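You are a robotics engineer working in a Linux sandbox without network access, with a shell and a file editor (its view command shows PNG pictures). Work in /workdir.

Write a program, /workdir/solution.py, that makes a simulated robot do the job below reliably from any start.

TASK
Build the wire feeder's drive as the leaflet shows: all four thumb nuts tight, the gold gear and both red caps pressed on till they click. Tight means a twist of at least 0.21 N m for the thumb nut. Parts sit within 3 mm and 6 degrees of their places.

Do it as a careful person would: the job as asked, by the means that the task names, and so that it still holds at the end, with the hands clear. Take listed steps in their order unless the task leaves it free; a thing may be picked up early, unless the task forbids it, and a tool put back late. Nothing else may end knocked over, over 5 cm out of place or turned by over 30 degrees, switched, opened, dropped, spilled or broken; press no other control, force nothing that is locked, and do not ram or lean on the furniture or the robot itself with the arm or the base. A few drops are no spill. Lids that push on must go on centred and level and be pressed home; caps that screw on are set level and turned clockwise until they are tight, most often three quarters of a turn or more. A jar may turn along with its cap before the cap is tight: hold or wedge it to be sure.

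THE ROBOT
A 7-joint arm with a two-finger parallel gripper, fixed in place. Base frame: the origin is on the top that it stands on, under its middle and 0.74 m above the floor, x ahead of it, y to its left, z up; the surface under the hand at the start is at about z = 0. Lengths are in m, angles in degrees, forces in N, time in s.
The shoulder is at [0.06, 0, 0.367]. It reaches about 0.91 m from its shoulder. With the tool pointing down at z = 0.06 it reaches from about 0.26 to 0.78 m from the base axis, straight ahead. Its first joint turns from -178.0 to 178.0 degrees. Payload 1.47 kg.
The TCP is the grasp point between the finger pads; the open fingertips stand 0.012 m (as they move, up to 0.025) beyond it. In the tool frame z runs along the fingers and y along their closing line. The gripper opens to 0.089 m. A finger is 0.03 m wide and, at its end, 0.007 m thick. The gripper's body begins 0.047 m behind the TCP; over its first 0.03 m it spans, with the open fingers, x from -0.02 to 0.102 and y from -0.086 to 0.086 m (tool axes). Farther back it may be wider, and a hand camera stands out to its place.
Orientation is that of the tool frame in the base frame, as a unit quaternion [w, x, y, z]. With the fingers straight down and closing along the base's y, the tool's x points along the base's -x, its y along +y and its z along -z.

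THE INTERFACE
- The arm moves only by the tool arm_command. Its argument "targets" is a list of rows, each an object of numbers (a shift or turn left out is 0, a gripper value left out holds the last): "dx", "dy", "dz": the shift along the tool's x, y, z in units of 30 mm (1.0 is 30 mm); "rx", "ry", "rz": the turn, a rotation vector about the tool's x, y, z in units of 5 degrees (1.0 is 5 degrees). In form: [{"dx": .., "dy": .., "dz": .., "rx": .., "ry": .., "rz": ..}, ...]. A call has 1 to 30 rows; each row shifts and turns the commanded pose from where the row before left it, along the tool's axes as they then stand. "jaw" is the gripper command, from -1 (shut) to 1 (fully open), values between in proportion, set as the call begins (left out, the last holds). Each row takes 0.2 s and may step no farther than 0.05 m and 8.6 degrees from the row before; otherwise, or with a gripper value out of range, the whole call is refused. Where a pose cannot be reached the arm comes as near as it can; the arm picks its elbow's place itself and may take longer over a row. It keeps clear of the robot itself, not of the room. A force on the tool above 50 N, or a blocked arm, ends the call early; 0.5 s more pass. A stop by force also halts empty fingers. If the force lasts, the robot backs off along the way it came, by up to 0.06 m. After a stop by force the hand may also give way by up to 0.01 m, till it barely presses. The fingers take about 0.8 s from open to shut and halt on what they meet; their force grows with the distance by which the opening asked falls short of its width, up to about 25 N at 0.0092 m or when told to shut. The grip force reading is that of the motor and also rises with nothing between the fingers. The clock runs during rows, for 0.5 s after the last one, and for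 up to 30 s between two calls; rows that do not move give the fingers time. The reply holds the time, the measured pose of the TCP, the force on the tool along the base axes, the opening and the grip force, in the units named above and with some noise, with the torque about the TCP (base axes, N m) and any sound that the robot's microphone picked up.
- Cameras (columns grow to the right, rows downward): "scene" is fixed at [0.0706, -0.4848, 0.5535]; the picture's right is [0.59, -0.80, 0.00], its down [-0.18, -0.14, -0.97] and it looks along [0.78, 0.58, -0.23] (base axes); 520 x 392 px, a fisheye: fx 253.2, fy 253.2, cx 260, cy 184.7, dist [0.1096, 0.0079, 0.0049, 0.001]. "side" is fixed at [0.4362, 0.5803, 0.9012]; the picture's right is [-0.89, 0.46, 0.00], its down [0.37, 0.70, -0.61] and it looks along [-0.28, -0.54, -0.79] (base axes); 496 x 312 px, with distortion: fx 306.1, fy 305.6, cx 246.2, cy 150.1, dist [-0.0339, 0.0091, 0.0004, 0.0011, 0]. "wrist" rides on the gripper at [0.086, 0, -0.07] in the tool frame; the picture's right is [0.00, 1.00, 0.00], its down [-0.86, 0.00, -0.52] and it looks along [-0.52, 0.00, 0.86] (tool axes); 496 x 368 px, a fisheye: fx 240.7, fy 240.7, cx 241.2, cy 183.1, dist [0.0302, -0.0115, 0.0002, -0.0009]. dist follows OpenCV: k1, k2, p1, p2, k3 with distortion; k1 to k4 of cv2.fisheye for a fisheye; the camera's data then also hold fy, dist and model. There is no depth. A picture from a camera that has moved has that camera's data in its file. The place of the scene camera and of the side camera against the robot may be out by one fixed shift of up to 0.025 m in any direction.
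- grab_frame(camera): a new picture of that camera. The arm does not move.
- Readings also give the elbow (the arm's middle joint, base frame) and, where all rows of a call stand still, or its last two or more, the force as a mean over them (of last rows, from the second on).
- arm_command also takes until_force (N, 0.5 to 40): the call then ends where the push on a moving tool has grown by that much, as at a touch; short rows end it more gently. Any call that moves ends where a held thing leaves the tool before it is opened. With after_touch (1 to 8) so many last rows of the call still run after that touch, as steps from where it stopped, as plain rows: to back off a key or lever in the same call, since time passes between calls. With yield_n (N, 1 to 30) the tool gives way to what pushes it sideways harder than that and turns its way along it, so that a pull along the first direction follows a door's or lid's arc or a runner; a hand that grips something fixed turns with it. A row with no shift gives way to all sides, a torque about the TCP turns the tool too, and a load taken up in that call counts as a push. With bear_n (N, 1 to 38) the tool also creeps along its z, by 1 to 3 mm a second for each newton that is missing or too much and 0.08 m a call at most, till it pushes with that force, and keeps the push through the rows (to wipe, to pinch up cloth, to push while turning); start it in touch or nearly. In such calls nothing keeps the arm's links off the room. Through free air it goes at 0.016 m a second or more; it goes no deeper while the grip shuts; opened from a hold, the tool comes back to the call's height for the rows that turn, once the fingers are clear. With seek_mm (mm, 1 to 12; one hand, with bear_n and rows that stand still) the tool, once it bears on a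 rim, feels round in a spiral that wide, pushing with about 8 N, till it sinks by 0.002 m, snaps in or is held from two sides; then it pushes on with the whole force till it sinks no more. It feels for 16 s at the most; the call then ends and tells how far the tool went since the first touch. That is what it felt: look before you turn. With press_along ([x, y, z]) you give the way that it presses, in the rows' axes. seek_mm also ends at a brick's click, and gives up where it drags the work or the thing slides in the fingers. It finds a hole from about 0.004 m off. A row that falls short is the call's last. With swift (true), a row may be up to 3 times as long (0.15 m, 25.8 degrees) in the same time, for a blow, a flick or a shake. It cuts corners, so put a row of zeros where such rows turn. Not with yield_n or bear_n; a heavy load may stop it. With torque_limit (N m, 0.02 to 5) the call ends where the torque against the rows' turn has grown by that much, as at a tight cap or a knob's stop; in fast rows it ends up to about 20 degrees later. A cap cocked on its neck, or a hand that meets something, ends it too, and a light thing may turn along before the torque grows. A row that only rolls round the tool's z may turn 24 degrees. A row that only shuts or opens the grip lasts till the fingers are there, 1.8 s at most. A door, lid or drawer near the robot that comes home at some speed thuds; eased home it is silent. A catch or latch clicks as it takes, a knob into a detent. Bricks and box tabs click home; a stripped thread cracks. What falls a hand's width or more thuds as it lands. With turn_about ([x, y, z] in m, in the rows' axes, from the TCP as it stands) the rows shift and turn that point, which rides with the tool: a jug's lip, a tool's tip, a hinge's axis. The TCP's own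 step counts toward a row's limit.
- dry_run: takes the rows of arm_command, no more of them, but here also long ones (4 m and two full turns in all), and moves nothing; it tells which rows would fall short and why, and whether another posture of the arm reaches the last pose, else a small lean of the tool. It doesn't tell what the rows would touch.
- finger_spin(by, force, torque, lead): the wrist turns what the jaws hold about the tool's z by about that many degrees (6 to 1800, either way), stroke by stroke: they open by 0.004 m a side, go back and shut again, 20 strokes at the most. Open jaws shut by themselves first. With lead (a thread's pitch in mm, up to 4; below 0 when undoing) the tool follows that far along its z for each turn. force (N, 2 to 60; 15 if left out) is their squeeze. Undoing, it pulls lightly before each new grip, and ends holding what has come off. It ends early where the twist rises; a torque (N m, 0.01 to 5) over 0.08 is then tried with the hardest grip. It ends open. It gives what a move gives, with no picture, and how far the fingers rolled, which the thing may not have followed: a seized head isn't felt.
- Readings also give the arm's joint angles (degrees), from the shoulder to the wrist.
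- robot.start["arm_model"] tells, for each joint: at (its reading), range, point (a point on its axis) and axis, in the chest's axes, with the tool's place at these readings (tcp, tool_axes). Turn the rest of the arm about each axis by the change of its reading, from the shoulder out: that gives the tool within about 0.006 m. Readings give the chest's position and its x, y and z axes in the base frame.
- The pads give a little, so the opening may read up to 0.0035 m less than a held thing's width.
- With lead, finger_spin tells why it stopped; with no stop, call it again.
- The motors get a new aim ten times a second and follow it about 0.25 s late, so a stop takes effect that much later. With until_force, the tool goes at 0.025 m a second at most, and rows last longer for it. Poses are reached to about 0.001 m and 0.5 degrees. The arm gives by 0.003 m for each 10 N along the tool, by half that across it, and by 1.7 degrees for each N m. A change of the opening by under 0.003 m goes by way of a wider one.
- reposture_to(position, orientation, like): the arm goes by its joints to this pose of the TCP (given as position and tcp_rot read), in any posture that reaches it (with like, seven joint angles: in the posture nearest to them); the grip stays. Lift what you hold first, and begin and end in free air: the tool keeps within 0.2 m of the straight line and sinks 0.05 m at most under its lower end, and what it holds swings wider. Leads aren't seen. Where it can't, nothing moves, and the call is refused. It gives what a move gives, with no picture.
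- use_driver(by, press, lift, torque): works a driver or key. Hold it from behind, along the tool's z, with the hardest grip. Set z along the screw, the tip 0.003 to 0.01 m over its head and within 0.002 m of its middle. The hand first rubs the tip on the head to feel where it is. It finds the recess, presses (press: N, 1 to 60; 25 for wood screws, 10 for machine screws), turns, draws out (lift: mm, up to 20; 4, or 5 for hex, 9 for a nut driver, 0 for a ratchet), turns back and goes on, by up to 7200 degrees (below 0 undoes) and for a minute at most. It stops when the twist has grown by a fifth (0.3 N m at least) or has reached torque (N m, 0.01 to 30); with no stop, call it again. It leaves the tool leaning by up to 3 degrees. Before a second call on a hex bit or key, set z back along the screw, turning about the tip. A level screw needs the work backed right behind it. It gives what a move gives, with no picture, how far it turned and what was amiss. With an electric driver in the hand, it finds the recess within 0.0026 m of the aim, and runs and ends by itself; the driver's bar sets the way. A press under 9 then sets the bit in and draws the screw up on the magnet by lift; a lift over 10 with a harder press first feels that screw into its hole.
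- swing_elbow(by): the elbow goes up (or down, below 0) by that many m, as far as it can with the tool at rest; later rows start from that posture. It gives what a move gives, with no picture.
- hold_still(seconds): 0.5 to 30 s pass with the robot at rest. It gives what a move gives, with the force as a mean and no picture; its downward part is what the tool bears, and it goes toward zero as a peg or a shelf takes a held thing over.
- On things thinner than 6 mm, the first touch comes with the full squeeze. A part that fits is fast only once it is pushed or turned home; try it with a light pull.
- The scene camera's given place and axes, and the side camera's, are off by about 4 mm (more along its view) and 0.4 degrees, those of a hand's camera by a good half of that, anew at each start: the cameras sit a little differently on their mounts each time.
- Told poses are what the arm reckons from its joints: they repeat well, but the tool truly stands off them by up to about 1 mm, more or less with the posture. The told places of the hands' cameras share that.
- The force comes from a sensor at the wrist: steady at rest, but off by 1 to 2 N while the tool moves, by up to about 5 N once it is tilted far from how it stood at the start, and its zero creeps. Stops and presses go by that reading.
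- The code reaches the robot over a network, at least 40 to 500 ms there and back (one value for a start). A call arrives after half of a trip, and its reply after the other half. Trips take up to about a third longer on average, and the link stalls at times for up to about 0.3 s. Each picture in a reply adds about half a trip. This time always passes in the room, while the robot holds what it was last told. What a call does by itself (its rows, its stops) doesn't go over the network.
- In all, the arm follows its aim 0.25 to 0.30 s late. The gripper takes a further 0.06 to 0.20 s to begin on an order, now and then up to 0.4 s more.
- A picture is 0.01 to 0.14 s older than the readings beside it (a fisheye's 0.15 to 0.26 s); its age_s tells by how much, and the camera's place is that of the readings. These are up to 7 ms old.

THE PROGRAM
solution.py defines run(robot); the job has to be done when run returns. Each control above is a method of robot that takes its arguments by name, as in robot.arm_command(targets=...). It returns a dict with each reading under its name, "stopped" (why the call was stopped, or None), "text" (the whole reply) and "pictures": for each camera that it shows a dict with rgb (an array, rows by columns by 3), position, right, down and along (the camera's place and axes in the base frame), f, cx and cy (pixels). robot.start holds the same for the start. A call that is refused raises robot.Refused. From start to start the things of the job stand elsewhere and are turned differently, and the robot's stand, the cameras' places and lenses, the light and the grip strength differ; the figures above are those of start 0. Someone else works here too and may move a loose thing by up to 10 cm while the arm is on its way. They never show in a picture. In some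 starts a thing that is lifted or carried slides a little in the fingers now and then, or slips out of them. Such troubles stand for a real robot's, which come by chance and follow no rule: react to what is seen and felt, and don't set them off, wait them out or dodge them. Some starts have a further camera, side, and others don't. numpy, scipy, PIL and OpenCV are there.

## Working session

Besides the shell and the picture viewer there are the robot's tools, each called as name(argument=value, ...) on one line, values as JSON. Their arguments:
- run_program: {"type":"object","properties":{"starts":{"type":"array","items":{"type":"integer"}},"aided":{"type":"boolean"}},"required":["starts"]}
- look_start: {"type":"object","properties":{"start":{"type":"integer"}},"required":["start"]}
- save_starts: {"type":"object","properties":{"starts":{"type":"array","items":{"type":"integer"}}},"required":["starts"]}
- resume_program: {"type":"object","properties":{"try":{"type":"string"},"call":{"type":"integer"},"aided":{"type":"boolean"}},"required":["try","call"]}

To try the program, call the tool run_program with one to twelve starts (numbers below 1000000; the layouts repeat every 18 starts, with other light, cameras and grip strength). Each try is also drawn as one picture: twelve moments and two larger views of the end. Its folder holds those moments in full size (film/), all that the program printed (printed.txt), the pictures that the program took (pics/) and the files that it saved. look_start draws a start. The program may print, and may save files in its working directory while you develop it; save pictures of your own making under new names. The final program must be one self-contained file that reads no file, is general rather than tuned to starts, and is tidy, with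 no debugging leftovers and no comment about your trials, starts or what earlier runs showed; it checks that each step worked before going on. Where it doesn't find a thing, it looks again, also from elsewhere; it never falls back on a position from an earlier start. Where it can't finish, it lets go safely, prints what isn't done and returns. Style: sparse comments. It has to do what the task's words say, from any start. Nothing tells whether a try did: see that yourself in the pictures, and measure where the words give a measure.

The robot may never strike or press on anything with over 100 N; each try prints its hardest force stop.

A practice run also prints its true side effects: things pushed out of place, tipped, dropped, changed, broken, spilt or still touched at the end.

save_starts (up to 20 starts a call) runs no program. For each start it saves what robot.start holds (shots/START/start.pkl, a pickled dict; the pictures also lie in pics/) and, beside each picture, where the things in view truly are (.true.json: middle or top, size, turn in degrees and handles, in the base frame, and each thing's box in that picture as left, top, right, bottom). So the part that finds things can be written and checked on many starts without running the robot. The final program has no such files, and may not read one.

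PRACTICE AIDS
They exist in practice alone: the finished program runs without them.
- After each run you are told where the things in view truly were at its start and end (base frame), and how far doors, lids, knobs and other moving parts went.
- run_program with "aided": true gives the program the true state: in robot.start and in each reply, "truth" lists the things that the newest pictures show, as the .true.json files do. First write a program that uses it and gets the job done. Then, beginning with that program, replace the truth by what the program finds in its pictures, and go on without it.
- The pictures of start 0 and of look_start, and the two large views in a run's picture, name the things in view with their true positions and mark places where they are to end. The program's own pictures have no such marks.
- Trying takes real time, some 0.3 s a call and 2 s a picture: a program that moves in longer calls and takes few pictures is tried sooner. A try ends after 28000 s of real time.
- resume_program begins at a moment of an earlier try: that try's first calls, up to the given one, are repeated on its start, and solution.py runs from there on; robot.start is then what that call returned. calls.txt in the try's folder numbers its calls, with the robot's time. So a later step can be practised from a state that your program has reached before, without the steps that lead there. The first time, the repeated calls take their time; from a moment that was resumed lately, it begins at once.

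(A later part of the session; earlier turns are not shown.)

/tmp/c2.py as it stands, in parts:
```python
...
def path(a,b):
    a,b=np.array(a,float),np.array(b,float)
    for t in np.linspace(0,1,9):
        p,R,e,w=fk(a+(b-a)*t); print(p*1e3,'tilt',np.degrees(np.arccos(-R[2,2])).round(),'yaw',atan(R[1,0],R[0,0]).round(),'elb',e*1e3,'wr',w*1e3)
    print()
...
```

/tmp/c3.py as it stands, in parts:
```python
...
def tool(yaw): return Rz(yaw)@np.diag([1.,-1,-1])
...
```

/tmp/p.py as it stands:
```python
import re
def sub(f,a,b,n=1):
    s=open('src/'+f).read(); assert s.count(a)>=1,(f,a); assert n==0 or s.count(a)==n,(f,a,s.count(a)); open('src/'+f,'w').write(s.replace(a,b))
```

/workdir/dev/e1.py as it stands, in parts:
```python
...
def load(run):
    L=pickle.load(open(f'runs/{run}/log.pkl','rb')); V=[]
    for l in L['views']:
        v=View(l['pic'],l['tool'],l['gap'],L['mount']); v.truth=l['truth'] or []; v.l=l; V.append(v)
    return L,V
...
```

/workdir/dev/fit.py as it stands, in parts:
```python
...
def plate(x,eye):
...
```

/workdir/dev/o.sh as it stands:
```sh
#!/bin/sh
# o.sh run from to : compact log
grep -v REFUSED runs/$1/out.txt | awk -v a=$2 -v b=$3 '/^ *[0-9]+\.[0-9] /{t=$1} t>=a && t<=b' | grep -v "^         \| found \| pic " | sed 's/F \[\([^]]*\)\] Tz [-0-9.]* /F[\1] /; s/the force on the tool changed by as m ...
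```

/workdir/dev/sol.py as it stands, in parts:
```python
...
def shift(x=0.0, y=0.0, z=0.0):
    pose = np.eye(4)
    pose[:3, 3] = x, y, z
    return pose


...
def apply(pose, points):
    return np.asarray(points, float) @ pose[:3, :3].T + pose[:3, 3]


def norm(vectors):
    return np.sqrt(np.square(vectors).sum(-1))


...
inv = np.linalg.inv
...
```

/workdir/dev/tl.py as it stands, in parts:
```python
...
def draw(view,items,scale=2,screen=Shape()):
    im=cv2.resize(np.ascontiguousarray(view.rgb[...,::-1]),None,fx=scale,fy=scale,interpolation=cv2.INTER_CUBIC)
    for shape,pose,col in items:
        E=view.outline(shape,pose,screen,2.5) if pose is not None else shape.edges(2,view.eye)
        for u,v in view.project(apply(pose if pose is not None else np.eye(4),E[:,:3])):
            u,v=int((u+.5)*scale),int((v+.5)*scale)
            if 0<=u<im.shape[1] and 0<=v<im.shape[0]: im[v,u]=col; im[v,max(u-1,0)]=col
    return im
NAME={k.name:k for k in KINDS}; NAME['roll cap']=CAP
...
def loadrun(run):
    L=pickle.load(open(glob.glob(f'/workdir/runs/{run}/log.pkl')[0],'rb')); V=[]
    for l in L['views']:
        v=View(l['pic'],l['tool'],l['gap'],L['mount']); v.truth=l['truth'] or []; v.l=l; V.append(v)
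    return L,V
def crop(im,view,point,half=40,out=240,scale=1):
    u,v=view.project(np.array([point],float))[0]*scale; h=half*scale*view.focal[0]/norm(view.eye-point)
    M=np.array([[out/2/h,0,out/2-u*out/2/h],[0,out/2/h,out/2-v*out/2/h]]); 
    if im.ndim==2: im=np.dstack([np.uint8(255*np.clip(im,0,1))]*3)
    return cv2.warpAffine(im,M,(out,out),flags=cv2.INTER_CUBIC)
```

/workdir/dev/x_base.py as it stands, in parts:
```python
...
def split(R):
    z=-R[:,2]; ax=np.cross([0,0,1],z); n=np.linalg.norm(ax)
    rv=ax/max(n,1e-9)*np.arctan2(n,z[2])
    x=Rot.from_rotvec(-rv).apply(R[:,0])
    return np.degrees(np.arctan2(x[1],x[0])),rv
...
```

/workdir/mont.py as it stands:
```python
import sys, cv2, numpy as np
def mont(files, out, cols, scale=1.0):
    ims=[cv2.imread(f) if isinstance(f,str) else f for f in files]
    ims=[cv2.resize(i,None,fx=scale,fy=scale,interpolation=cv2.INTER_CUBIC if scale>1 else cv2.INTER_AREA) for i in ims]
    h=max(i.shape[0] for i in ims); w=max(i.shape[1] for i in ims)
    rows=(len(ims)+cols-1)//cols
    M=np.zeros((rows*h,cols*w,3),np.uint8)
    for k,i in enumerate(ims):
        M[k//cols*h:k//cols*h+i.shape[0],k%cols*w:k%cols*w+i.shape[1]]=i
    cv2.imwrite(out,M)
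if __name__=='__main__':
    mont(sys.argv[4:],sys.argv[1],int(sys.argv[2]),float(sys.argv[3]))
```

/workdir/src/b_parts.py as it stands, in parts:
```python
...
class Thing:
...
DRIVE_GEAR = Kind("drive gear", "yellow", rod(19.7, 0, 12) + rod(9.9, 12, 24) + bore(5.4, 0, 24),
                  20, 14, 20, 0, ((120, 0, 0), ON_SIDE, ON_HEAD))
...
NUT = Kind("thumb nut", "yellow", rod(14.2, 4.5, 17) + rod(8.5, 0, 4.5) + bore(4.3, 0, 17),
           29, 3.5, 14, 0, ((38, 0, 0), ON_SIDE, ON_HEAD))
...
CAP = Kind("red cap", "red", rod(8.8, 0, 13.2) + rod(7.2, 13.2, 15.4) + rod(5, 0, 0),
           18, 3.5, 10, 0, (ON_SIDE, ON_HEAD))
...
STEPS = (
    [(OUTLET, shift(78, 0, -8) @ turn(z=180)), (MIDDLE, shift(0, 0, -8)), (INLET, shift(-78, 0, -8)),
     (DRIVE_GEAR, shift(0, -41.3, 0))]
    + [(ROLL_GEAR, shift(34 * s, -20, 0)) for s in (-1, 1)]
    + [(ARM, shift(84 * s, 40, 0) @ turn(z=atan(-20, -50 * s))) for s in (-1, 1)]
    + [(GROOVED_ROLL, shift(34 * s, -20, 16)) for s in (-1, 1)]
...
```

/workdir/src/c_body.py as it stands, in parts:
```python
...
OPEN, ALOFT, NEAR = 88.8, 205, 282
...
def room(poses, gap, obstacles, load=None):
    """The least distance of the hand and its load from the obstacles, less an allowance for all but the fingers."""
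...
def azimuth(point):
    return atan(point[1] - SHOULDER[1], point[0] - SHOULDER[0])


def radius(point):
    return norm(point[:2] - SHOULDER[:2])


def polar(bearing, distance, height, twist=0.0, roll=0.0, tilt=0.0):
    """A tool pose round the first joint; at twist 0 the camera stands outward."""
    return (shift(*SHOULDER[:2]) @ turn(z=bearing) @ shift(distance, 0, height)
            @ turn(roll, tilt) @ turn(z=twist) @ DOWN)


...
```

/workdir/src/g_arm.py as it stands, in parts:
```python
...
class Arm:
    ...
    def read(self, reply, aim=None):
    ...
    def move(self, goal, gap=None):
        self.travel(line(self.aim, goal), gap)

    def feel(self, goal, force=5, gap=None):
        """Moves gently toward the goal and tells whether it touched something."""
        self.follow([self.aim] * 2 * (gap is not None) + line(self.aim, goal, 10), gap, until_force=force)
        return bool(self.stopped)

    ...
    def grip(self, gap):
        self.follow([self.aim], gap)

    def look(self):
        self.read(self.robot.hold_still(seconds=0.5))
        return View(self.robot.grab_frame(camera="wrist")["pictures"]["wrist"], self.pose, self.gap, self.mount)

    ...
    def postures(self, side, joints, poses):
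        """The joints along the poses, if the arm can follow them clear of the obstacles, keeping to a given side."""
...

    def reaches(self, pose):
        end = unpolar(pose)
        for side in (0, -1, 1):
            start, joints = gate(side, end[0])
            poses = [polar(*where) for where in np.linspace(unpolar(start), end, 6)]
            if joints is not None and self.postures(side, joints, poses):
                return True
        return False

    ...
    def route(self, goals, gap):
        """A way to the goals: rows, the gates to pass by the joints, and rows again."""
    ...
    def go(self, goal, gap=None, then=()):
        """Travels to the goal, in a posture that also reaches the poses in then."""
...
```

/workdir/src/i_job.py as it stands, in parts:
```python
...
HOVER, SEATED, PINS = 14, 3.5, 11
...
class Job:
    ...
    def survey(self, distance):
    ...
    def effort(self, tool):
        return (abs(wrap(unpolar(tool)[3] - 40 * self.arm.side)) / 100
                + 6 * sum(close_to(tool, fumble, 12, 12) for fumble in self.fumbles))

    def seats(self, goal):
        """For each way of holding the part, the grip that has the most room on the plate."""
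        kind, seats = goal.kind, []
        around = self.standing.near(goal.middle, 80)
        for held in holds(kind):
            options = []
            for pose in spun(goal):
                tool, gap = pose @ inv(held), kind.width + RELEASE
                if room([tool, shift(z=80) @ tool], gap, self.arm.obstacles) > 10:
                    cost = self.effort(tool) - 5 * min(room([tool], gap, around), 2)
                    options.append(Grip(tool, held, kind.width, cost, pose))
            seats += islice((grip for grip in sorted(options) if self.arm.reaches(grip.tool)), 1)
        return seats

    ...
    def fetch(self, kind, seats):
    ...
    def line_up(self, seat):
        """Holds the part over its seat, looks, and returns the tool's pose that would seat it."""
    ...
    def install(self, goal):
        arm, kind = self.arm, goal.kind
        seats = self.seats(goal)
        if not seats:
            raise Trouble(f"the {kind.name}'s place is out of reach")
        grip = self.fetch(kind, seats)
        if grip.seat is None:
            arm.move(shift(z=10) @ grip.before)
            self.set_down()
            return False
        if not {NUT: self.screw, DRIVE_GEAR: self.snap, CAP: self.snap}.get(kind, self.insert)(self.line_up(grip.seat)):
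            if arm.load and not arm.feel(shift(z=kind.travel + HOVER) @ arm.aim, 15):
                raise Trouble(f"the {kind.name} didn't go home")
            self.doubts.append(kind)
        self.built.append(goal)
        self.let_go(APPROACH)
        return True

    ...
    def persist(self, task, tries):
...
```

```bash
cd /workdir && cat > /tmp/e.py <<'E'
exec(open('/tmp/p.py').read())
sub('i_job.py','''            seats += islice((grip for grip in sorted(options) if self.arm.reaches(grip.tool)), 1)
''','''            seats += islice((grip for grip in sorted(options) if self.arm.reaches(grip.before, grip.tool)), 1)
''')
sub('g_arm.py','''    def reaches(self, pose):''','''    def reaches(self, pose, *then):''')
sub('g_arm.py','''self.postures(side, joints, poses):
                return True''','''self.postures(side, joints, [*poses, *then]):
                return True''')
sub('i_job.py','''        if not {NUT: self.screw, DRIVE_GEAR: self.snap, CAP: self.snap}.get(kind, self.insert)(self.line_up(grip.seat)):
            if arm.load and not arm.feel(shift(z=kind.travel + HOVER) @ arm.aim, 15):
''','''        self.fumbles.append(grip.seat @ inv(grip.held))
        if not {NUT: self.screw, DRIVE_GEAR: self.snap, CAP: self.snap}.get(kind, self.insert)(self.line_up(grip.seat)):
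            if arm.load and not arm.feel(shift(z=kind.travel + HOVER) @ arm.aim, 15):
''')
sub('i_job.py','''        self.built.append(goal)
''','''        self.built.append(goal)
        self.fumbles.pop()
''')
sub('i_job.py','''cost = self.effort(tool) - 5 * min(room([tool], gap, around), 2)''','''cost = min(self.effort(tool), 4) - 5 * min(room([tool], gap, around), 2)''')
E
python3 /tmp/e.py && ./build.sh && time OPENBLAS_NUM_THREADS=1 python3 dev/mock.py 0 16 3 4 | grep -v slanted
cat > dev/t7.py <<'E'
def DEV(job):
    arm = job.arm
    job.persist(lambda a: job.survey(400) or True, 3); P = job.bench.plate
    rng = np.random.default_rng(int(abs(arm.robot.start['position'][0]) * 1e4))
    import os, re
    k = STAGES[min(STAGES, key=lambda p: norm(np.array(p) - P[:2, 3]))]
    for kind, place in STEPS[:k]:
        if not job.persist(lambda _: job.install(Thing(kind, P @ place)), 4): return
    xs = rng.permutation([-72, -24, 24, 72])
    for (kind, place), x in zip(STEPS[k:k + 4], xs):
        try:
            job.fetch(kind, job.seats(Thing(kind, P @ place)))
            arm.move(shift(z=60) @ arm.aim)
            p = apply(P, (x, rng.uniform(-45, 45), 0))
            arm.go(polar(azimuth(p), max(radius(p), 170), 132 + arm.load.kind.tips, 40 + rng.uniform(-40, 40)))
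            arm.load = None; arm.grip(OPEN)
            m = P[:3, 3]; n = len(_VIEWS)
            for twist in (0, 100, -100):
                arm.go(polar(azimuth(m), max(radius(m), NEAR), 150, twist)); arm.look()
            for t in arm.robot.truth:
                c = apply(inv(P), 1000 * np.array(t['centre']))
                if t['name'] == kind.name.replace('red', 'roll') and norm(c) < 150 and all(norm(apply(P, c) - b.middle) > 3 for b in job.built):
                    print('DROP', n, kind.name, c, t['tilt'])
        except Exception as e:
            print(kind.name, repr(e)); arm.load = None
    job.built = []
E
python3 - <<'E'
import sys; sys.path[:0]=['/workdir/dev']
from tl import *
B=pickle.load(open('/workdir/dev/bench.pkl','rb'))
print({n:tuple(B[n][0].plate[:2,3].round().astype(int).tolist()) for n in range(18)})
E
```

```text
layout 0 sim 575 cpu 10 repostures 59 strokes [220, 190, 330, 330]
   go [-47. 317. 167. -10.  -0.  -0.] [-112.   64.   91.  138.  109.  -72. -100.] -> [-17. 207. 107. -73.  -0.   0.] load outlet guide room 152 70
   Trying again: the arm found no way.
layout 16 sim 582 cpu 8 repostures 66 strokes [270, 260, 210, 330]
   go [-69. 446. 167.  71.  -0.  -0.] [-46.  12. -23. 133.   8.  36. -77.] -> [ -33.  224.  107. -102.    0.    0.] load outlet guide room 99 63
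   Trying again: the arm found no way.
layout 3 sim 449 cpu 8 repostures 37 strokes [330, 220, 330, 230]
   middle guide r=343 [394.  78.  20.] NO GRIP
layout 4 sim 576 cpu 7 repostures 71 strokes [250, 330, 290, 330]
{0: (257, 19), 1: (302, -66), 2: (372, 9), 3: (268, 44), 4: (261, 118), 5: (258, 412), 6: (405, 112), 7: (254, 117), 8: (262, -100), 9: (227, -136), 10: (296, -65), 11: (259, 215), 12: (261, 316), 13: (339, -29), 14: (266, -100), 15: (385, 260), 16: (302, -67), 17: (259, 121)}
real	0m23.672s
user	0m33.712s
sys	0m0.325s
```

```bash
cd /workdir && cat > /tmp/e.py <<'E'
exec(open('/tmp/p.py').read())
sub('i_job.py','''            seats += islice((grip for grip in sorted(options) if self.arm.reaches(grip.before, grip.tool)), 1)
''','''            seats += islice((grip for grip in sorted(options) if self.arm.reaches(grip.tool)
                             and self.arm.route([grip.before, grip.tool], kind.width)), 1)
''')
sub('g_arm.py','''    def reaches(self, pose, *then):''','''    def reaches(self, pose):''')
sub('g_arm.py','[*poses, *then]','poses')
sub('i_job.py','''        self.fumbles.append(grip.seat @ inv(grip.held))
''','')
sub('i_job.py','''        self.fumbles.pop()
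''','')
sub('i_job.py','''@ arm.aim, 15):
''','''@ arm.aim, 15):
                self.fumbles.append(grip.seat @ inv(grip.held))
''')
sub('i_job.py','min(self.effort(tool), 4)','self.effort(tool)')
E
python3 /tmp/e.py && ./build.sh && OPENBLAS_NUM_THREADS=1 python3 dev/mock.py 0 16 | grep -v slanted
echo 'STAGES = {(302,-66): 1, (372,9): 4, (261,118): 4, (405,112): 6, (259,215): 8, (261,316): 8, (339,-29): 12, (262,-100): 14}' >> dev/t7.py; ./build.sh dev/t7.py
```

```text
layout 0 sim 519 cpu 9 repostures 51 strokes [220, 190, 330, 330]
layout 16 sim 556 cpu 7 repostures 65 strokes [270, 260, 210, 330]
```

run_program(starts=[1,2,4,6,11,12,13,104], aided=true)

```text
start 1: the program ran to its end; ended at 249 s after 144 calls; force stops 0; side effects: none; picture: runs/029_start1/film.png
truly, at the start (base frame, m): inlet guide middle [0.675, 0.201, 0.02], turned 166.0 degrees; middle guide middle [0.315, 0.106, 0.02], turned -71.0 degrees; outlet guide middle [0.259, -0.256, 0.02], turned -153.0 degrees; roll gear middle [0.451, -0.009, 0.014], turned -15.0 degrees; grooved roll middle [0.53, 0.055, 0.006], turned 174.0 degrees; pressure arm middle [0.419, 0.322, 0.019], turned 172.0 degrees; pressure roll middle [0.489, 0.186, 0.006], turned 121.0 degrees; roll gear middle [0.248, -0.418, 0.014], turned 46.0 degrees; grooved roll middle [0.07, -0.323, 0.006], turned 143.0 degrees; pressure arm middle [0.245, 0.112, 0.019], turned 22.0 degrees; pressure roll middle [0.146, -0.279, 0.006], turned -11.0 degrees; drive gear middle [0.416, 0.061, 0.012], turned 121.0 degrees; roll cap middle [0.24, 0.212, 0.008], turned 47.0 degrees; thumb nut middle [0.591, 0.002, 0.009], turned -166.0 degrees; thumb nut middle [0.6, 0.163, 0.009], turned 17.0 degrees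; roll cap middle [0.265, -0.317, 0.008], turned 47.0 degrees
truly, at the end (base frame, m): inlet guide middle [0.225, 0.036, 0.007], turned -118.0 degrees; middle guide middle [0.344, -0.007, 0.066], turned -162.0 degrees; outlet guide middle [0.248, -0.117, 0.058], turned -135.0 degrees; roll gear middle [0.321, -0.056, 0.06], turned 28.0 degrees; grooved roll middle [0.53, 0.055, 0.006], turned 174.0 degrees; pressure arm middle [0.419, 0.322, 0.019], turned 172.0 degrees; pressure roll middle [0.489, 0.186, 0.006], turned 121.0 degrees; roll gear middle [0.248, -0.418, 0.014], turned 46.0 degrees; grooved roll middle [0.07, -0.323, 0.006], turned 143.0 degrees; pressure arm middle [0.245, 0.113, 0.019], turned 22.0 degrees; pressure roll middle [0.146, -0.279, 0.006], turned -11.0 degrees; drive gear middle [0.419, 0.057, 0.012], turned 105.0 degrees; roll cap middle [0.24, 0.212, 0.008], turned 47.0 degrees; thumb nut middle [0.591, 0.002, 0.009], turned -166.0 degrees; thumb nut middle [0.6, 0.163, 0.009], turned 17.0 degrees; roll cap middle [0.265, -0.317, 0.008], turned 47.0 degrees
DROP 16 middle guide [-72.5 -10.3  20. ] 0
DROP 21 inlet guide [ -18.7 -124.8  -39. ] 90
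drive gear Trouble('the drive gear slipped out of the fingers')
DROP 26 roll gear [-21.6   8.1  14. ] 0
sim 248 s, real 229 s, 144 calls

start 2: the program ran to its end; ended at 405 s after 202 calls; force stops 0; side effects: none; picture: runs/029_start2/film.png
truly, at the start (base frame, m): inlet guide middle [0.622, 0.155, 0.02], turned -63.0 degrees; middle guide middle [0.515, 0.135, 0.02], turned -131.0 degrees; outlet guide middle [0.313, -0.311, 0.02], turned 11.0 degrees; roll gear middle [0.531, 0.217, 0.014], turned 86.0 degrees; grooved roll middle [0.67, 0.354, 0.006], turned -25.0 degrees; pressure arm middle [0.356, -0.142, 0.019], turned 70.0 degrees; pressure roll middle [0.278, 0.163, 0.006], turned -50.0 degrees; roll gear middle [0.291, -0.39, 0.014], turned 14.0 degrees; grooved roll middle [0.425, -0.163, 0.006], turned -130.0 degrees; pressure arm middle [0.218, -0.122, 0.019], turned -161.0 degrees; pressure roll middle [-0.044, -0.22, 0.006], turned 86.0 degrees; drive gear middle [0.642, 0.254, 0.012], turned -77.0 degrees; roll cap middle [0.555, 0.07, 0.008], turned 163.0 degrees; thumb nut middle [0.515, 0.041, 0.009], turned -24.0 degrees; thumb nut middle [0.327, 0.222, 0.009], turned 62.0 degrees; roll cap middle [0.083, -0.226, 0.008], turned 36.0 degrees
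truly, at the end (base frame, m): inlet guide middle [0.421, 0.055, 0.058], turned -135.0 degrees; middle guide middle [0.371, 0.005, 0.058], turned -135.0 degrees; outlet guide middle [0.319, -0.046, 0.058], turned -135.0 degrees; roll gear middle [0.439, 0.024, 0.063], turned -63.0 degrees; grooved roll middle [0.67, 0.354, 0.006], turned -25.0 degrees; pressure arm middle [0.348, -0.031, 0.07], turned -85.0 degrees; pressure roll middle [0.278, 0.163, 0.006], turned -50.0 degrees; roll gear middle [0.355, -0.198, 0.016], turned 66.0 degrees; grooved roll middle [0.426, -0.163, 0.006], turned -130.0 degrees; pressure arm middle [0.415, -0.042, 0.056], turned -166.0 degrees; pressure roll middle [-0.044, -0.22, 0.006], turned 86.0 degrees; drive gear middle [0.341, 0.034, 0.058], turned -92.0 degrees; roll cap middle [0.555, 0.07, 0.008], turned 163.0 degrees; thumb nut middle [0.515, 0.041, 0.009], turned -24.0 degrees; thumb nut middle [0.327, 0.222, 0.009], turned 62.0 degrees; roll cap middle [0.083, -0.226, 0.008], turned 36.0 degrees
DROP 23 roll gear [-62.5  34.9  17. ] 130
DROP 27 roll gear [-62.5  34.9  17. ] 130
DROP 27 roll gear [28.7 27.  16. ] 119
DROP 31 pressure arm [40.7  9.3 24. ] 13
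DROP 35 pressure arm [40.7  9.3 24. ] 11
DROP 35 pressure arm [ 1.2 64.5 10. ] 90
sim 404 s, real 359 s, 202 calls

start 4: the program ran to its end; ended at 402 s after 247 calls; force stops 0; side effects: none; picture: runs/029_start4/film.png
truly, at the start (base frame, m): inlet guide middle [0.212, 0.253, 0.02], turned -104.0 degrees; middle guide middle [0.258, 0.582, 0.02], turned 152.0 degrees; outlet guide middle [0.284, -0.141, 0.02], turned -102.0 degrees; roll gear middle [0.367, 0.182, 0.014], turned 109.0 degrees; grooved roll middle [0.155, 0.465, 0.006], turned -9.0 degrees; pressure arm middle [0.135, 0.317, 0.019], turned -115.0 degrees; pressure roll middle [0.394, 0.253, 0.006], turned -100.0 degrees; roll gear middle [0.429, -0.01, 0.014], turned -133.0 degrees; grooved roll middle [0.166, -0.202, 0.006], turned -135.0 degrees; pressure arm middle [0.401, -0.101, 0.019], turned -157.0 degrees; pressure roll middle [0.408, -0.321, 0.006], turned 119.0 degrees; drive gear middle [0.083, 0.503, 0.012], turned -123.0 degrees; roll cap middle [0.34, 0.397, 0.008], turned -12.0 degrees; thumb nut middle [0.312, 0.454, 0.009], turned -132.0 degrees; thumb nut middle [0.403, 0.345, 0.009], turned -23.0 degrees; roll cap middle [0.088, -0.276, 0.008], turned 5.0 degrees
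truly, at the end (base frame, m): inlet guide middle [0.258, 0.187, 0.058], turned -90.0 degrees; middle guide middle [0.255, 0.117, 0.059], turned 89.0 degrees; outlet guide middle [0.258, 0.043, 0.058], turned -90.0 degrees; roll gear middle [0.289, 0.087, 0.06], turned 75.0 degrees; grooved roll middle [0.155, 0.465, 0.006], turned -9.0 degrees; pressure arm middle [0.29, 0.112, 0.071], turned -128.0 degrees; pressure roll middle [0.394, 0.253, 0.006], turned -100.0 degrees; roll gear middle [0.266, 0.321, 0.016], turned 0.0 degrees; grooved roll middle [0.166, -0.202, 0.006], turned -135.0 degrees; pressure arm middle [0.361, -0.103, 0.019], turned 141.0 degrees; pressure roll middle [0.408, -0.321, 0.006], turned 119.0 degrees; drive gear middle [0.217, 0.115, 0.058], turned -174.0 degrees; roll cap middle [0.34, 0.397, 0.008], turned -12.0 degrees; thumb nut middle [0.312, 0.454, 0.009], turned -132.0 degrees; thumb nut middle [0.403, 0.345, 0.009], turned -23.0 degrees; thumb nut middle [0.478, -0.119, 0.009], turned -118.0 degrees
Trying again: the drive gear slipped out of the fingers.
DROP 25 roll gear [18.5 24.1 14. ] 0
DROP 29 roll gear [18.5 24.1 14. ] 0
DROP 33 pressure arm [ 3.5 31.1 25. ] 61
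DROP 37 pressure arm [ 3.5 31.1 25. ] 61
sim 402 s, real 369 s, 247 calls

start 6: the program ran to its end; ended at 379 s after 226 calls; force stops 0; side effects: none; picture: runs/029_start6/film.png
truly, at the start (base frame, m): inlet guide middle [0.564, 0.089, 0.02], turned -48.0 degrees; middle guide middle [0.695, 0.291, 0.02], turned 140.0 degrees; outlet guide middle [0.149, -0.255, 0.02], turned 19.0 degrees; roll gear middle [0.508, 0.282, 0.014], turned -165.0 degrees; grooved roll middle [0.661, 0.349, 0.006], turned 107.0 degrees; pressure arm middle [0.732, 0.415, 0.019], turned -25.0 degrees; pressure roll middle [0.674, 0.143, 0.006], turned -21.0 degrees; roll gear middle [0.443, -0.017, 0.014], turned 2.0 degrees; grooved roll middle [0.553, 0.026, 0.006], turned 9.0 degrees; pressure arm middle [0.208, -0.074, 0.019], turned 16.0 degrees; pressure roll middle [0.347, -0.219, 0.006], turned -18.0 degrees; drive gear middle [0.575, 0.521, 0.012], turned -125.0 degrees; roll cap middle [0.358, 0.304, 0.008], turned 104.0 degrees; thumb nut middle [0.543, 0.232, 0.009], turned 146.0 degrees; thumb nut middle [0.614, 0.213, 0.009], turned -132.0 degrees; roll cap middle [0.224, -0.164, 0.008], turned -140.0 degrees
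truly, at the end (base frame, m): inlet guide middle [0.459, 0.162, 0.061], turned -134.0 degrees; middle guide middle [0.405, 0.111, 0.058], turned -135.0 degrees; outlet guide middle [0.355, 0.06, 0.058], turned -135.0 degrees; roll gear middle [0.367, 0.101, 0.06], turned -178.0 degrees; grooved roll middle [0.661, 0.349, 0.006], turned 107.0 degrees; pressure arm middle [0.461, 0.128, 0.062], turned -63.0 degrees; pressure roll middle [0.674, 0.143, 0.006], turned -21.0 degrees; roll gear middle [0.415, 0.149, 0.06], turned 27.0 degrees; grooved roll middle [0.377, 0.141, 0.063], turned -130.0 degrees; pressure arm middle [0.24, -0.068, 0.019], turned 16.0 degrees; pressure roll middle [0.347, -0.219, 0.006], turned -18.0 degrees; drive gear middle [0.376, 0.14, 0.058], turned -157.0 degrees; roll cap middle [0.358, 0.304, 0.008], turned 104.0 degrees; thumb nut middle [0.543, 0.232, 0.009], turned 146.0 degrees; thumb nut middle [0.614, 0.213, 0.009], turned -132.0 degrees; roll cap middle [0.224, -0.164, 0.008], turned -140.0 degrees
pressure arm Trouble('the pressure arm slipped out of the fingers')
DROP 31 pressure arm [-52.2  27.8  16. ] 103
grooved roll Trouble("the fingers didn't get the grooved roll")
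DROP 37 grooved roll [ -2.2 -40.9  17. ] 180
sim 379 s, real 362 s, 226 calls

start 11: the program ran to its end; ended at 669 s after 446 calls; force stops 0; side effects: feed knob is still touched; picture: runs/029_start11/film.png
truly, at the start (base frame, m): inlet guide middle [0.221, 0.405, 0.02], turned 94.0 degrees; middle guide middle [0.221, 0.452, 0.02], turned 91.0 degrees; outlet guide middle [0.424, 0.241, 0.02], turned 44.0 degrees; roll gear middle [0.262, 0.535, 0.014], turned -3.0 degrees; grooved roll middle [0.137, 0.554, 0.006], turned 162.0 degrees; pressure arm middle [0.126, 0.26, 0.019], turned -76.0 degrees; pressure roll middle [0.481, 0.456, 0.006], turned -124.0 degrees; roll gear middle [0.449, -0.229, 0.014], turned -107.0 degrees; grooved roll middle [0.195, -0.115, 0.006], turned 43.0 degrees; pressure arm middle [0.33, 0.003, 0.019], turned 59.0 degrees; pressure roll middle [0.421, 0.006, 0.006], turned -87.0 degrees; drive gear middle [0.35, 0.356, 0.012], turned -134.0 degrees; roll cap middle [0.157, 0.396, 0.008], turned 79.0 degrees; thumb nut middle [0.029, 0.362, 0.009], turned 149.0 degrees; thumb nut middle [0.352, 0.282, 0.009], turned 171.0 degrees; roll cap middle [0.379, -0.148, 0.008], turned 111.0 degrees
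truly, at the end (base frame, m): inlet guide middle [0.258, 0.287, 0.058], turned -90.0 degrees; middle guide middle [0.279, 0.22, 0.053], turned 92.0 degrees; outlet guide middle [0.258, 0.143, 0.058], turned -90.0 degrees; roll gear middle [0.238, 0.249, 0.06], turned -64.0 degrees; grooved roll middle [0.125, 0.557, 0.006], turned 157.0 degrees; pressure arm middle [0.289, 0.275, 0.065], turned -111.0 degrees; pressure roll middle [0.481, 0.456, 0.006], turned -124.0 degrees; roll gear middle [0.238, 0.181, 0.06], turned -38.0 degrees; grooved roll middle [0.262, 0.211, 0.062], turned 106.0 degrees; pressure arm middle [0.288, 0.155, 0.065], turned 112.0 degrees; pressure roll middle [0.421, 0.006, 0.006], turned -87.0 degrees; drive gear middle [0.217, 0.215, 0.058], turned -179.0 degrees; roll cap middle [0.157, 0.396, 0.008], turned 79.0 degrees; thumb nut middle [0.366, 0.493, 0.605], turned 124.0 degrees; thumb nut middle [0.262, 0.24, 0.072], turned -68.0 degrees; roll cap middle [0.379, -0.148, 0.008], turned 111.0 degrees
Trying again: the outlet guide slid in the fingers.
Trying again: the outlet guide slid in the fingers.
Trying again: the middle guide slid in the fingers.
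Trying again: the drive gear isn't where it was.
Trying again: the drive gear isn't where it was.
Trying again: the drive gear isn't where it was.
DROP 74 grooved roll [ 3.5  4.1 16. ] 145
grooved roll Trouble('the grooved roll slipped out of the fingers')
DROP 79 thumb nut [-24.5   3.2  26. ] 26
thumb nut Refused('it found no way there; nothing moved')
sim 669 s, real 630 s, 446 calls

start 12: the program ran to its end; ended at 551 s after 292 calls; force stops 0; side effects: none; picture: runs/029_start12/film.png
truly, at the start (base frame, m): inlet guide middle [0.081, 0.75, 0.02], turned -108.0 degrees; middle guide middle [0.352, 0.399, 0.02], turned 5.0 degrees; outlet guide middle [0.269, 0.057, 0.02], turned 143.0 degrees; roll gear middle [0.161, 0.498, 0.014], turned -94.0 degrees; grooved roll middle [0.116, 0.427, 0.006], turned 54.0 degrees; pressure arm middle [0.406, 0.506, 0.019], turned 4.0 degrees; pressure roll middle [0.167, 0.651, 0.006], turned 133.0 degrees; roll gear middle [0.379, -0.045, 0.014], turned -21.0 degrees; grooved roll middle [0.224, -0.13, 0.006], turned 158.0 degrees; pressure arm middle [0.446, 0.256, 0.019], turned -97.0 degrees; pressure roll middle [0.463, 0.039, 0.006], turned -121.0 degrees; drive gear middle [0.291, 0.171, 0.012], turned 169.0 degrees; roll cap middle [0.249, 0.637, 0.008], turned -9.0 degrees; thumb nut middle [0.306, 0.462, 0.009], turned -84.0 degrees; thumb nut middle [0.267, 0.56, 0.009], turned -81.0 degrees; roll cap middle [0.453, -0.076, 0.008], turned 74.0 degrees
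truly, at the end (base frame, m): inlet guide middle [0.258, 0.387, 0.058], turned -90.0 degrees; middle guide middle [0.258, 0.315, 0.058], turned 90.0 degrees; outlet guide middle [0.258, 0.243, 0.058], turned -90.0 degrees; roll gear middle [0.238, 0.349, 0.06], turned -153.0 degrees; grooved roll middle [0.149, 0.251, 0.006], turned 176.0 degrees; pressure arm middle [0.289, 0.255, 0.065], turned 112.0 degrees; pressure roll middle [0.167, 0.651, 0.006], turned 133.0 degrees; roll gear middle [0.238, 0.281, 0.06], turned 42.0 degrees; grooved roll middle [0.24, 0.281, 0.075], turned -111.0 degrees; pressure arm middle [0.288, 0.375, 0.065], turned -113.0 degrees; pressure roll middle [0.463, 0.039, 0.006], turned -121.0 degrees; drive gear middle [0.216, 0.315, 0.058], turned -76.0 degrees; roll cap middle [0.249, 0.637, 0.008], turned -9.0 degrees; thumb nut middle [0.318, 0.452, 0.014], turned 93.0 degrees; thumb nut middle [0.267, 0.56, 0.009], turned -81.0 degrees; thumb nut middle [0.195, 0.393, 0.055], turned 169.0 degrees
Trying again: the fingers didn't get the roll gear.
Trying again: the pressure arm slipped out of the fingers.
DROP 38 grooved roll [  63.5 -109.9  -40. ] 0
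DROP 42 grooved roll [  63.5 -109.9  -40. ] 0
DROP 42 grooved roll [ 33.6 -18.9  29. ] 24
sim 550 s, real 501 s, 292 calls

start 13: the program ran to its end; ended at 814 s after 421 calls; force stops 0; side effects: none; picture: runs/029_start13/film.png
truly, at the start (base frame, m): inlet guide middle [0.509, 0.018, 0.02], turned 41.0 degrees; middle guide middle [0.565, -0.036, 0.02], turned 54.0 degrees; outlet guide middle [0.217, -0.155, 0.02], turned 32.0 degrees; roll gear middle [0.648, 0.324, 0.014], turned -122.0 degrees; grooved roll middle [0.402, 0.167, 0.006], turned -124.0 degrees; pressure arm middle [0.425, 0.311, 0.019], turned 142.0 degrees; pressure roll middle [0.577, 0.056, 0.006], turned -98.0 degrees; roll gear middle [0.335, -0.222, 0.014], turned 43.0 degrees; grooved roll middle [0.015, -0.325, 0.006], turned 159.0 degrees; pressure arm middle [0.288, -0.41, 0.019], turned 135.0 degrees; pressure roll middle [0.39, -0.16, 0.006], turned 151.0 degrees; drive gear middle [0.584, 0.226, 0.012], turned 87.0 degrees; roll cap middle [0.441, -0.069, 0.008], turned 79.0 degrees; thumb nut middle [0.52, 0.131, 0.009], turned 98.0 degrees; thumb nut middle [0.497, -0.08, 0.009], turned 88.0 degrees; roll cap middle [0.274, -0.257, 0.008], turned -156.0 degrees
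truly, at the end (base frame, m): inlet guide middle [0.385, 0.02, 0.058], turned -135.0 degrees; middle guide middle [0.335, -0.031, 0.058], turned -135.0 degrees; outlet guide middle [0.283, -0.081, 0.058], turned -135.0 degrees; roll gear middle [0.344, 0.008, 0.06], turned 171.0 degrees; grooved roll middle [0.344, 0.009, 0.068], turned 171.0 degrees; pressure arm middle [0.399, -0.01, 0.065], turned -157.0 degrees; pressure roll middle [0.247, -0.052, 0.052], turned -86.0 degrees; roll gear middle [0.297, -0.04, 0.06], turned 78.0 degrees; grooved roll middle [0.297, -0.041, 0.068], turned -60.0 degrees; pressure arm middle [0.314, -0.094, 0.065], turned 67.0 degrees; pressure roll middle [0.318, 0.008, 0.087], turned -119.0 degrees; drive gear middle [0.305, -0.001, 0.058], turned 22.0 degrees; roll cap middle [0.459, -0.084, 0.008], turned 102.0 degrees; thumb nut middle [0.431, -0.028, 0.009], turned -176.0 degrees; thumb nut middle [0.344, 0.008, 0.083], turned -171.0 degrees; roll cap middle [0.274, -0.257, 0.008], turned -156.0 degrees
Trying again: the fingers didn't get the pressure arm.
Trying again: the grooved roll slipped out of the fingers.
DROP 44 thumb nut [-69.5  66.5 -37. ] 180
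DROP 48 thumb nut [-69.5  66.5 -37. ] 180
DROP 52 pressure roll [-15.2 -38.9  41. ] 44
DROP 56 pressure roll [ 77.5 -46.8   6. ] 0
DROP 56 pressure roll [-15.2 -38.9  41. ] 44
sim 814 s, real 778 s, 421 calls

start 104: the program ran to its end; ended at 180 s after 105 calls; force stops 0; side effects: none; picture: runs/029_start104/film.png
truly, at the start (base frame, m): inlet guide middle [0.429, 0.0, 0.02], turned 103.0 degrees; middle guide middle [0.503, 0.024, 0.02], turned -20.0 degrees; outlet guide middle [0.205, -0.282, 0.02], turned 88.0 degrees; roll gear middle [0.381, 0.044, 0.014], turned -137.0 degrees; grooved roll middle [0.496, 0.133, 0.006], turned -153.0 degrees; pressure arm middle [0.534, 0.233, 0.019], turned 125.0 degrees; pressure roll middle [0.188, 0.143, 0.006], turned -54.0 degrees; roll gear middle [0.079, -0.358, 0.014], turned -130.0 degrees; grooved roll middle [0.257, -0.464, 0.006], turned 138.0 degrees; pressure arm middle [0.398, -0.113, 0.019], turned 105.0 degrees; pressure roll middle [-0.011, -0.291, 0.006], turned 144.0 degrees; drive gear middle [0.338, -0.301, 0.012], turned -133.0 degrees; roll cap middle [0.393, -0.241, 0.008], turned 22.0 degrees; thumb nut middle [0.472, -0.094, 0.009], turned -76.0 degrees; thumb nut middle [0.472, 0.067, 0.009], turned -54.0 degrees; roll cap middle [0.036, -0.452, 0.008], turned -21.0 degrees
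truly, at the end (base frame, m): inlet guide middle [0.429, 0.0, 0.02], turned 103.0 degrees; middle guide middle [0.503, 0.024, 0.02], turned -20.0 degrees; outlet guide middle [0.253, -0.3, 0.007], turned 63.0 degrees; roll gear middle [0.381, 0.044, 0.014], turned -137.0 degrees; grooved roll middle [0.496, 0.133, 0.006], turned -153.0 degrees; pressure arm middle [0.534, 0.233, 0.019], turned 125.0 degrees; pressure roll middle [0.188, 0.143, 0.006], turned -54.0 degrees; roll gear middle [0.079, -0.358, 0.014], turned -130.0 degrees; grooved roll middle [0.257, -0.464, 0.006], turned 138.0 degrees; pressure arm middle [0.398, -0.113, 0.019], turned 105.0 degrees; pressure roll middle [-0.011, -0.291, 0.006], turned 144.0 degrees; drive gear middle [0.338, -0.301, 0.012], turned -133.0 degrees; roll cap middle [0.393, -0.241, 0.008], turned 22.0 degrees; thumb nut middle [0.472, -0.094, 0.009], turned -76.0 degrees; thumb nut middle [0.472, 0.067, 0.009], turned -54.0 degrees; roll cap middle [0.036, -0.452, 0.008], turned -21.0 degrees
Trying again: the outlet guide slipped out of the fingers.
Trying again: the outlet guide slipped out of the fingers.
sim 180 s, real 172 s, 105 calls
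```

```bash
cd /workdir && S='s/F \[.*Tz [-0-9.]* //; s/F\[[^]]*\] //'; (dev/o.sh 029_start104 60 181) | sed "$S" | grep -v "arm 1 rz-\?0 {'jaw': -0" | cut -c1-150 | grep -B3 "TROUBLE\|slanted" | head -40; echo; grep "load\|TROUBLE" runs/029_start11/out.txt | head -22 | tr '\n' ';' | sed 's/  */ /g'; echo; tail -12 runs/029_start11/out.txt | sed "$S" | cut -c1-220 | sed -n '1p;11,12p'; grep -v REFUSED runs/029_start11/out.txt | tail -7 | sed "$S" | cut -c1-150
```

```text
 88.5 #54 arm 5 rz0 {'until_force': 5} [ 206.9 -275.5 46.6] gap 26.1/0.2 [-117,64,69,140,92,-57,-73] 
 89.6 #55 arm 1 rz0 {'jaw': -1.0} [ 206.2 -276.6 46.6] gap 13.9/28.2 [-117,64,69,140,92,-57,-73] 
 91.7 #56 arm 7 rz-35 [ 218.5 -282.2 223.9] gap 0.0/22.3 [-128,60,99,133,117,-76,-108] row 7: the held thing left the tool; the commande 
 91.7 TROUBLE the outlet guide slipped out of the fingers
 91.7 ===== step 0 outlet guide 0.1s [([-46.0,217.0,85.0,91.0],-8.7)]
 92.8 #57 arm 2 rz-7 {'jaw': 1.0} [ 221.2 -289.9 188.4] gap 81.2/0.1 [-125,63,93,133,112,-74,-114] 
 96.0 #60 arm 2 rz2 {'jaw': 1.0} [ 206.9 -278.1 190.2] gap 88.8/0.1 [-129,62,95,137,113,-73,-112] 
 97.1 grip 0.3s outlet guide [ 201.6 -268.1 18. ] yaw -70 lean 90 sc 0.73+0.03 ([-66.0,301.0,28.0,85.0,50.0,-4.0],36.6,'slanted')
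--
 103.1 #65 rep 0 rz0 [ 183.6 -437.8 205.6] gap 52.1/0.2 [-100,0,31,151,41,2,-71] 
 104.7 #66 rep 0 rz0 [ 108.4 -278. 205.2] gap 52.1/0.0 [-78,-26,-2,164,-1,42,-44] 
 108.9 #67 arm 18 rz-55 [ 147. -287.7 59.6] gap 52.1/0.1 [-119,30,19,142,46,48,-163] 
 109.9 grip 0.1s outlet guide [ 200.6 -268.4 18. ] yaw -70 lean 90 sc 0.78+0.09 ([-66.0,301.0,28.0,86.0,50.0,-4.0],36.3,'slanted')
--
 124.2 #77 arm 2 rz0 [ 219.4 -388.3 68.1] gap 45.2/0.1 [-48,32,-6,125,-46,48,-31] 
 124.2 ===== step 0 outlet guide 0.1s [([-46.0,217.0,85.0,91.0],-9.1)]
 128.0 #78 arm 15 rz90 {'jaw': 1.0} [ 183.6 -409.5 190.1] gap 88.8/0.0 [-61,5,-12,136,1,39,-1] 
 129.0 grip 0.1s outlet guide [ 179.8 -400.2 7. ] yaw 17 lean 90 sc 0.73+0.09 ([-74.0,414.0,30.0,-179.0,1.0,-40.0],14.0,'slanted')
--
 174.2 #103 arm 6 rz0 {'until_force': 5} [ 182.2 -399.6 46.3] gap 26.4/0.0 [-70,27,-3,138,5,15,55] 
 175.4 #104 arm 1 rz0 {'jaw': -1.0} [ 182.3 -399.7 46.5] gap 13.9/27.2 [-70,27,-3,138,5,15,55] 
 179.8 #105 arm 18 rz-116 [ 200.5 -248.5 204.7] gap 0.0/22.5 [-63,-26,2,164,2,42,-43] row 18: the held thing left the tool; the command thud 
 179.8 TROUBLE the outlet guide slipped out of the fingers

 99.3 load [-0.4 3.2]; 99.3 TROUBLE the outlet guide slid in the fingers; 144.3 load [0. 3.3]; 144.3 TROUBLE the outlet guide slid in the fingers; 190.5 load [-0.9 0.1]; 221.2 load [ 0.7 13.9]; 221.2 TROUBLE the middle guide slid in the fingers; 261.0 load [0.7 0.1]; 283.4 load [-0.6 -0. ]; 299.7 TROUBLE the drive gear isn't where it was; 308.3 TROUBLE the drive gear isn't where it was; 316.6 TROUBLE the drive gear isn't where it was; 457.0 load [ 0.6 -0.1]; 489.1 load [-0.3 0. ]; 509.7 load [0.1 0.1]; 528.7 load [0.1 0.2]; 557.3 load [0. 0.1]; 616.4 TROUBLE the grooved roll slipped out of the fingers;
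 663.9 #435 arm 7 rz4  [200.8 243.6 204.4] gap 28.4/27.4 [-66, 44, 122, 161, -46, 56, 8]   
 669.2 REFUSED reposture_to it found no way there; nothing moved {'position': [0.34590302030892217, 0.45604428998504526, 0.5554325975716364], 'orientation': [0.2862296188050746, 0.6597841550027091, 0.569640396472939, 0.3
 669.2 REFUSED reposture_to it found no way there; nothing moved {'position': [0.3446135255358545, 0.468532354803969, 0.5742376039125975], 'orientation': [0.273141161233509, 0.6575317945381166, 0.5676920956477892, 0.4132
 659.5 #432 arm 5 rz-0 {'until_force': 5} [ 29.8 363.2  27.7] gap 40.7/0.1 [53, 33, 31, 142, -63, 19, 52]   
 660.6 #433 arm 1 rz0 {'jaw': -1.0} [ 29.8 363.2  27.8] gap 28.4/27.6 [53, 33, 31, 142, -63, 19, 51]   
 661.6 #434 arm 2 rz0  [ 30.2 362.4  87.8] gap 28.4/27.9 [39, 21, 48, 148, -44, 23, 36]   
 663.9 #435 arm 7 rz4  [200.8 243.6 204.4] gap 28.4/27.4 [-66, 44, 122, 161, -46, 56, 8]   
 665.6 #436 rep 0 rz0  [369.7 393.3 291.7] gap 28.4/27.7 [-35, 39, 91, 122, -32, 52, -2]   
 667.8 #439 rep 0 rz0  [429.5 482.7 640.7] gap 28.4/27.5 [-19, -5, 75, 89, -28, 50, -5]   
 669.2 #443 rep 0 rz0  [351.1 489.8 615. ] gap 28.4/27.8 [-14, -24, 71, 99, -27, 50, -6]   
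```

```bash
cd /workdir && awk '/^ *[0-9]+\.[0-9] /{t=$1} t>=289 && t<=317' runs/029_start11/out.txt | grep "drive gear\|thumb nut\|pic" | sed 's/  */ /g' | cut -c1-110 | head -20; cat > /tmp/a.py <<'E'
import sys; sys.path[:0]=['/workdir/dev']
from tl import *
import re
L,V=loadrun('029_start11'); t=open('runs/029_start11/out.txt').read()
I=[int(re.findall(r'pic (\d+)',p)[-1]) for p in t.split(" load [")[:4]]; print(I)
ims=[]
for i in I:
    v=V[i]; k=NAME[v.l['load'][0]]; P=v.tool@v.l['load'][1]
    ims.append(crop(draw(v,[(k.shape,P,(0,0,255))],3),v,apply(P,k.middle),36,300,3))
i=int(re.findall(r'pic (\d+)',t.split("isn't where")[0])[-1]); ims.append(crop(draw(V[i],[],3),V[i],(350,356,12),60,300,3))
cv2.imwrite('/tmp/a.png',np.hstack(ims))
E
python3 /tmp/a.py
```

```text
 294.9 ===== step 3 drive gear 0.1s [([54.0, 267.0, 85.0, -44.0], -10.0)]
 294.9 grip 0.0s drive gear [350.5 357.3 12. ] yaw 0 lean 0 sc 0.70+0.10 ([51.0, 460.0, 39.0, -41.0, -0.0, 0.0
 299.7 #199 pic 30
 thumb nut [352.7 282.2 8.5] yaw -0 lean 0 sc 0.71+0.10
 299.7 TROUBLE the drive gear isn't where it was
 299.7 ===== step 3 drive gear 0.0s [([54.0, 267.0, 85.0, -44.0], -10.0)]
 303.9 #202 pic 31
 drive gear [350.6 356.3 12. ] yaw -0 lean 0 sc 0.75+0.09 
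 thumb nut [352.7 281.6 8.5] yaw -0 lean 0 sc 0.70+0.07
 303.9 grip 0.0s drive gear [350.6 356.3 12. ] yaw -0 lean 0 sc 0.75+0.09 ([51.0, 460.0, 39.0, -41.0, -0.0, 0.
 308.3 #205 pic 32
 thumb nut [353. 281.9 8.5] yaw -0 lean 0 sc 0.72+0.10
 308.3 TROUBLE the drive gear isn't where it was
 308.3 ===== step 3 drive gear 0.0s [([54.0, 267.0, 85.0, -44.0], -10.0)]
 312.4 #208 pic 33
 drive gear [350.6 356.5 12. ] yaw -0 lean 0 sc 0.75+0.09 
 thumb nut [352.5 281.7 8.5] yaw -0 lean 0 sc 0.69+0.07
 312.4 grip 0.0s drive gear [350.6 356.5 12. ] yaw -0 lean 0 sc 0.75+0.09 ([51.0, 460.0, 39.0, -41.0, -0.0, 0.
 316.6 #211 pic 34
 thumb nut [352.7 282.1 8.5] yaw -0 lean 0 sc 0.72+0.10
[14, 18, 22, 24]
```

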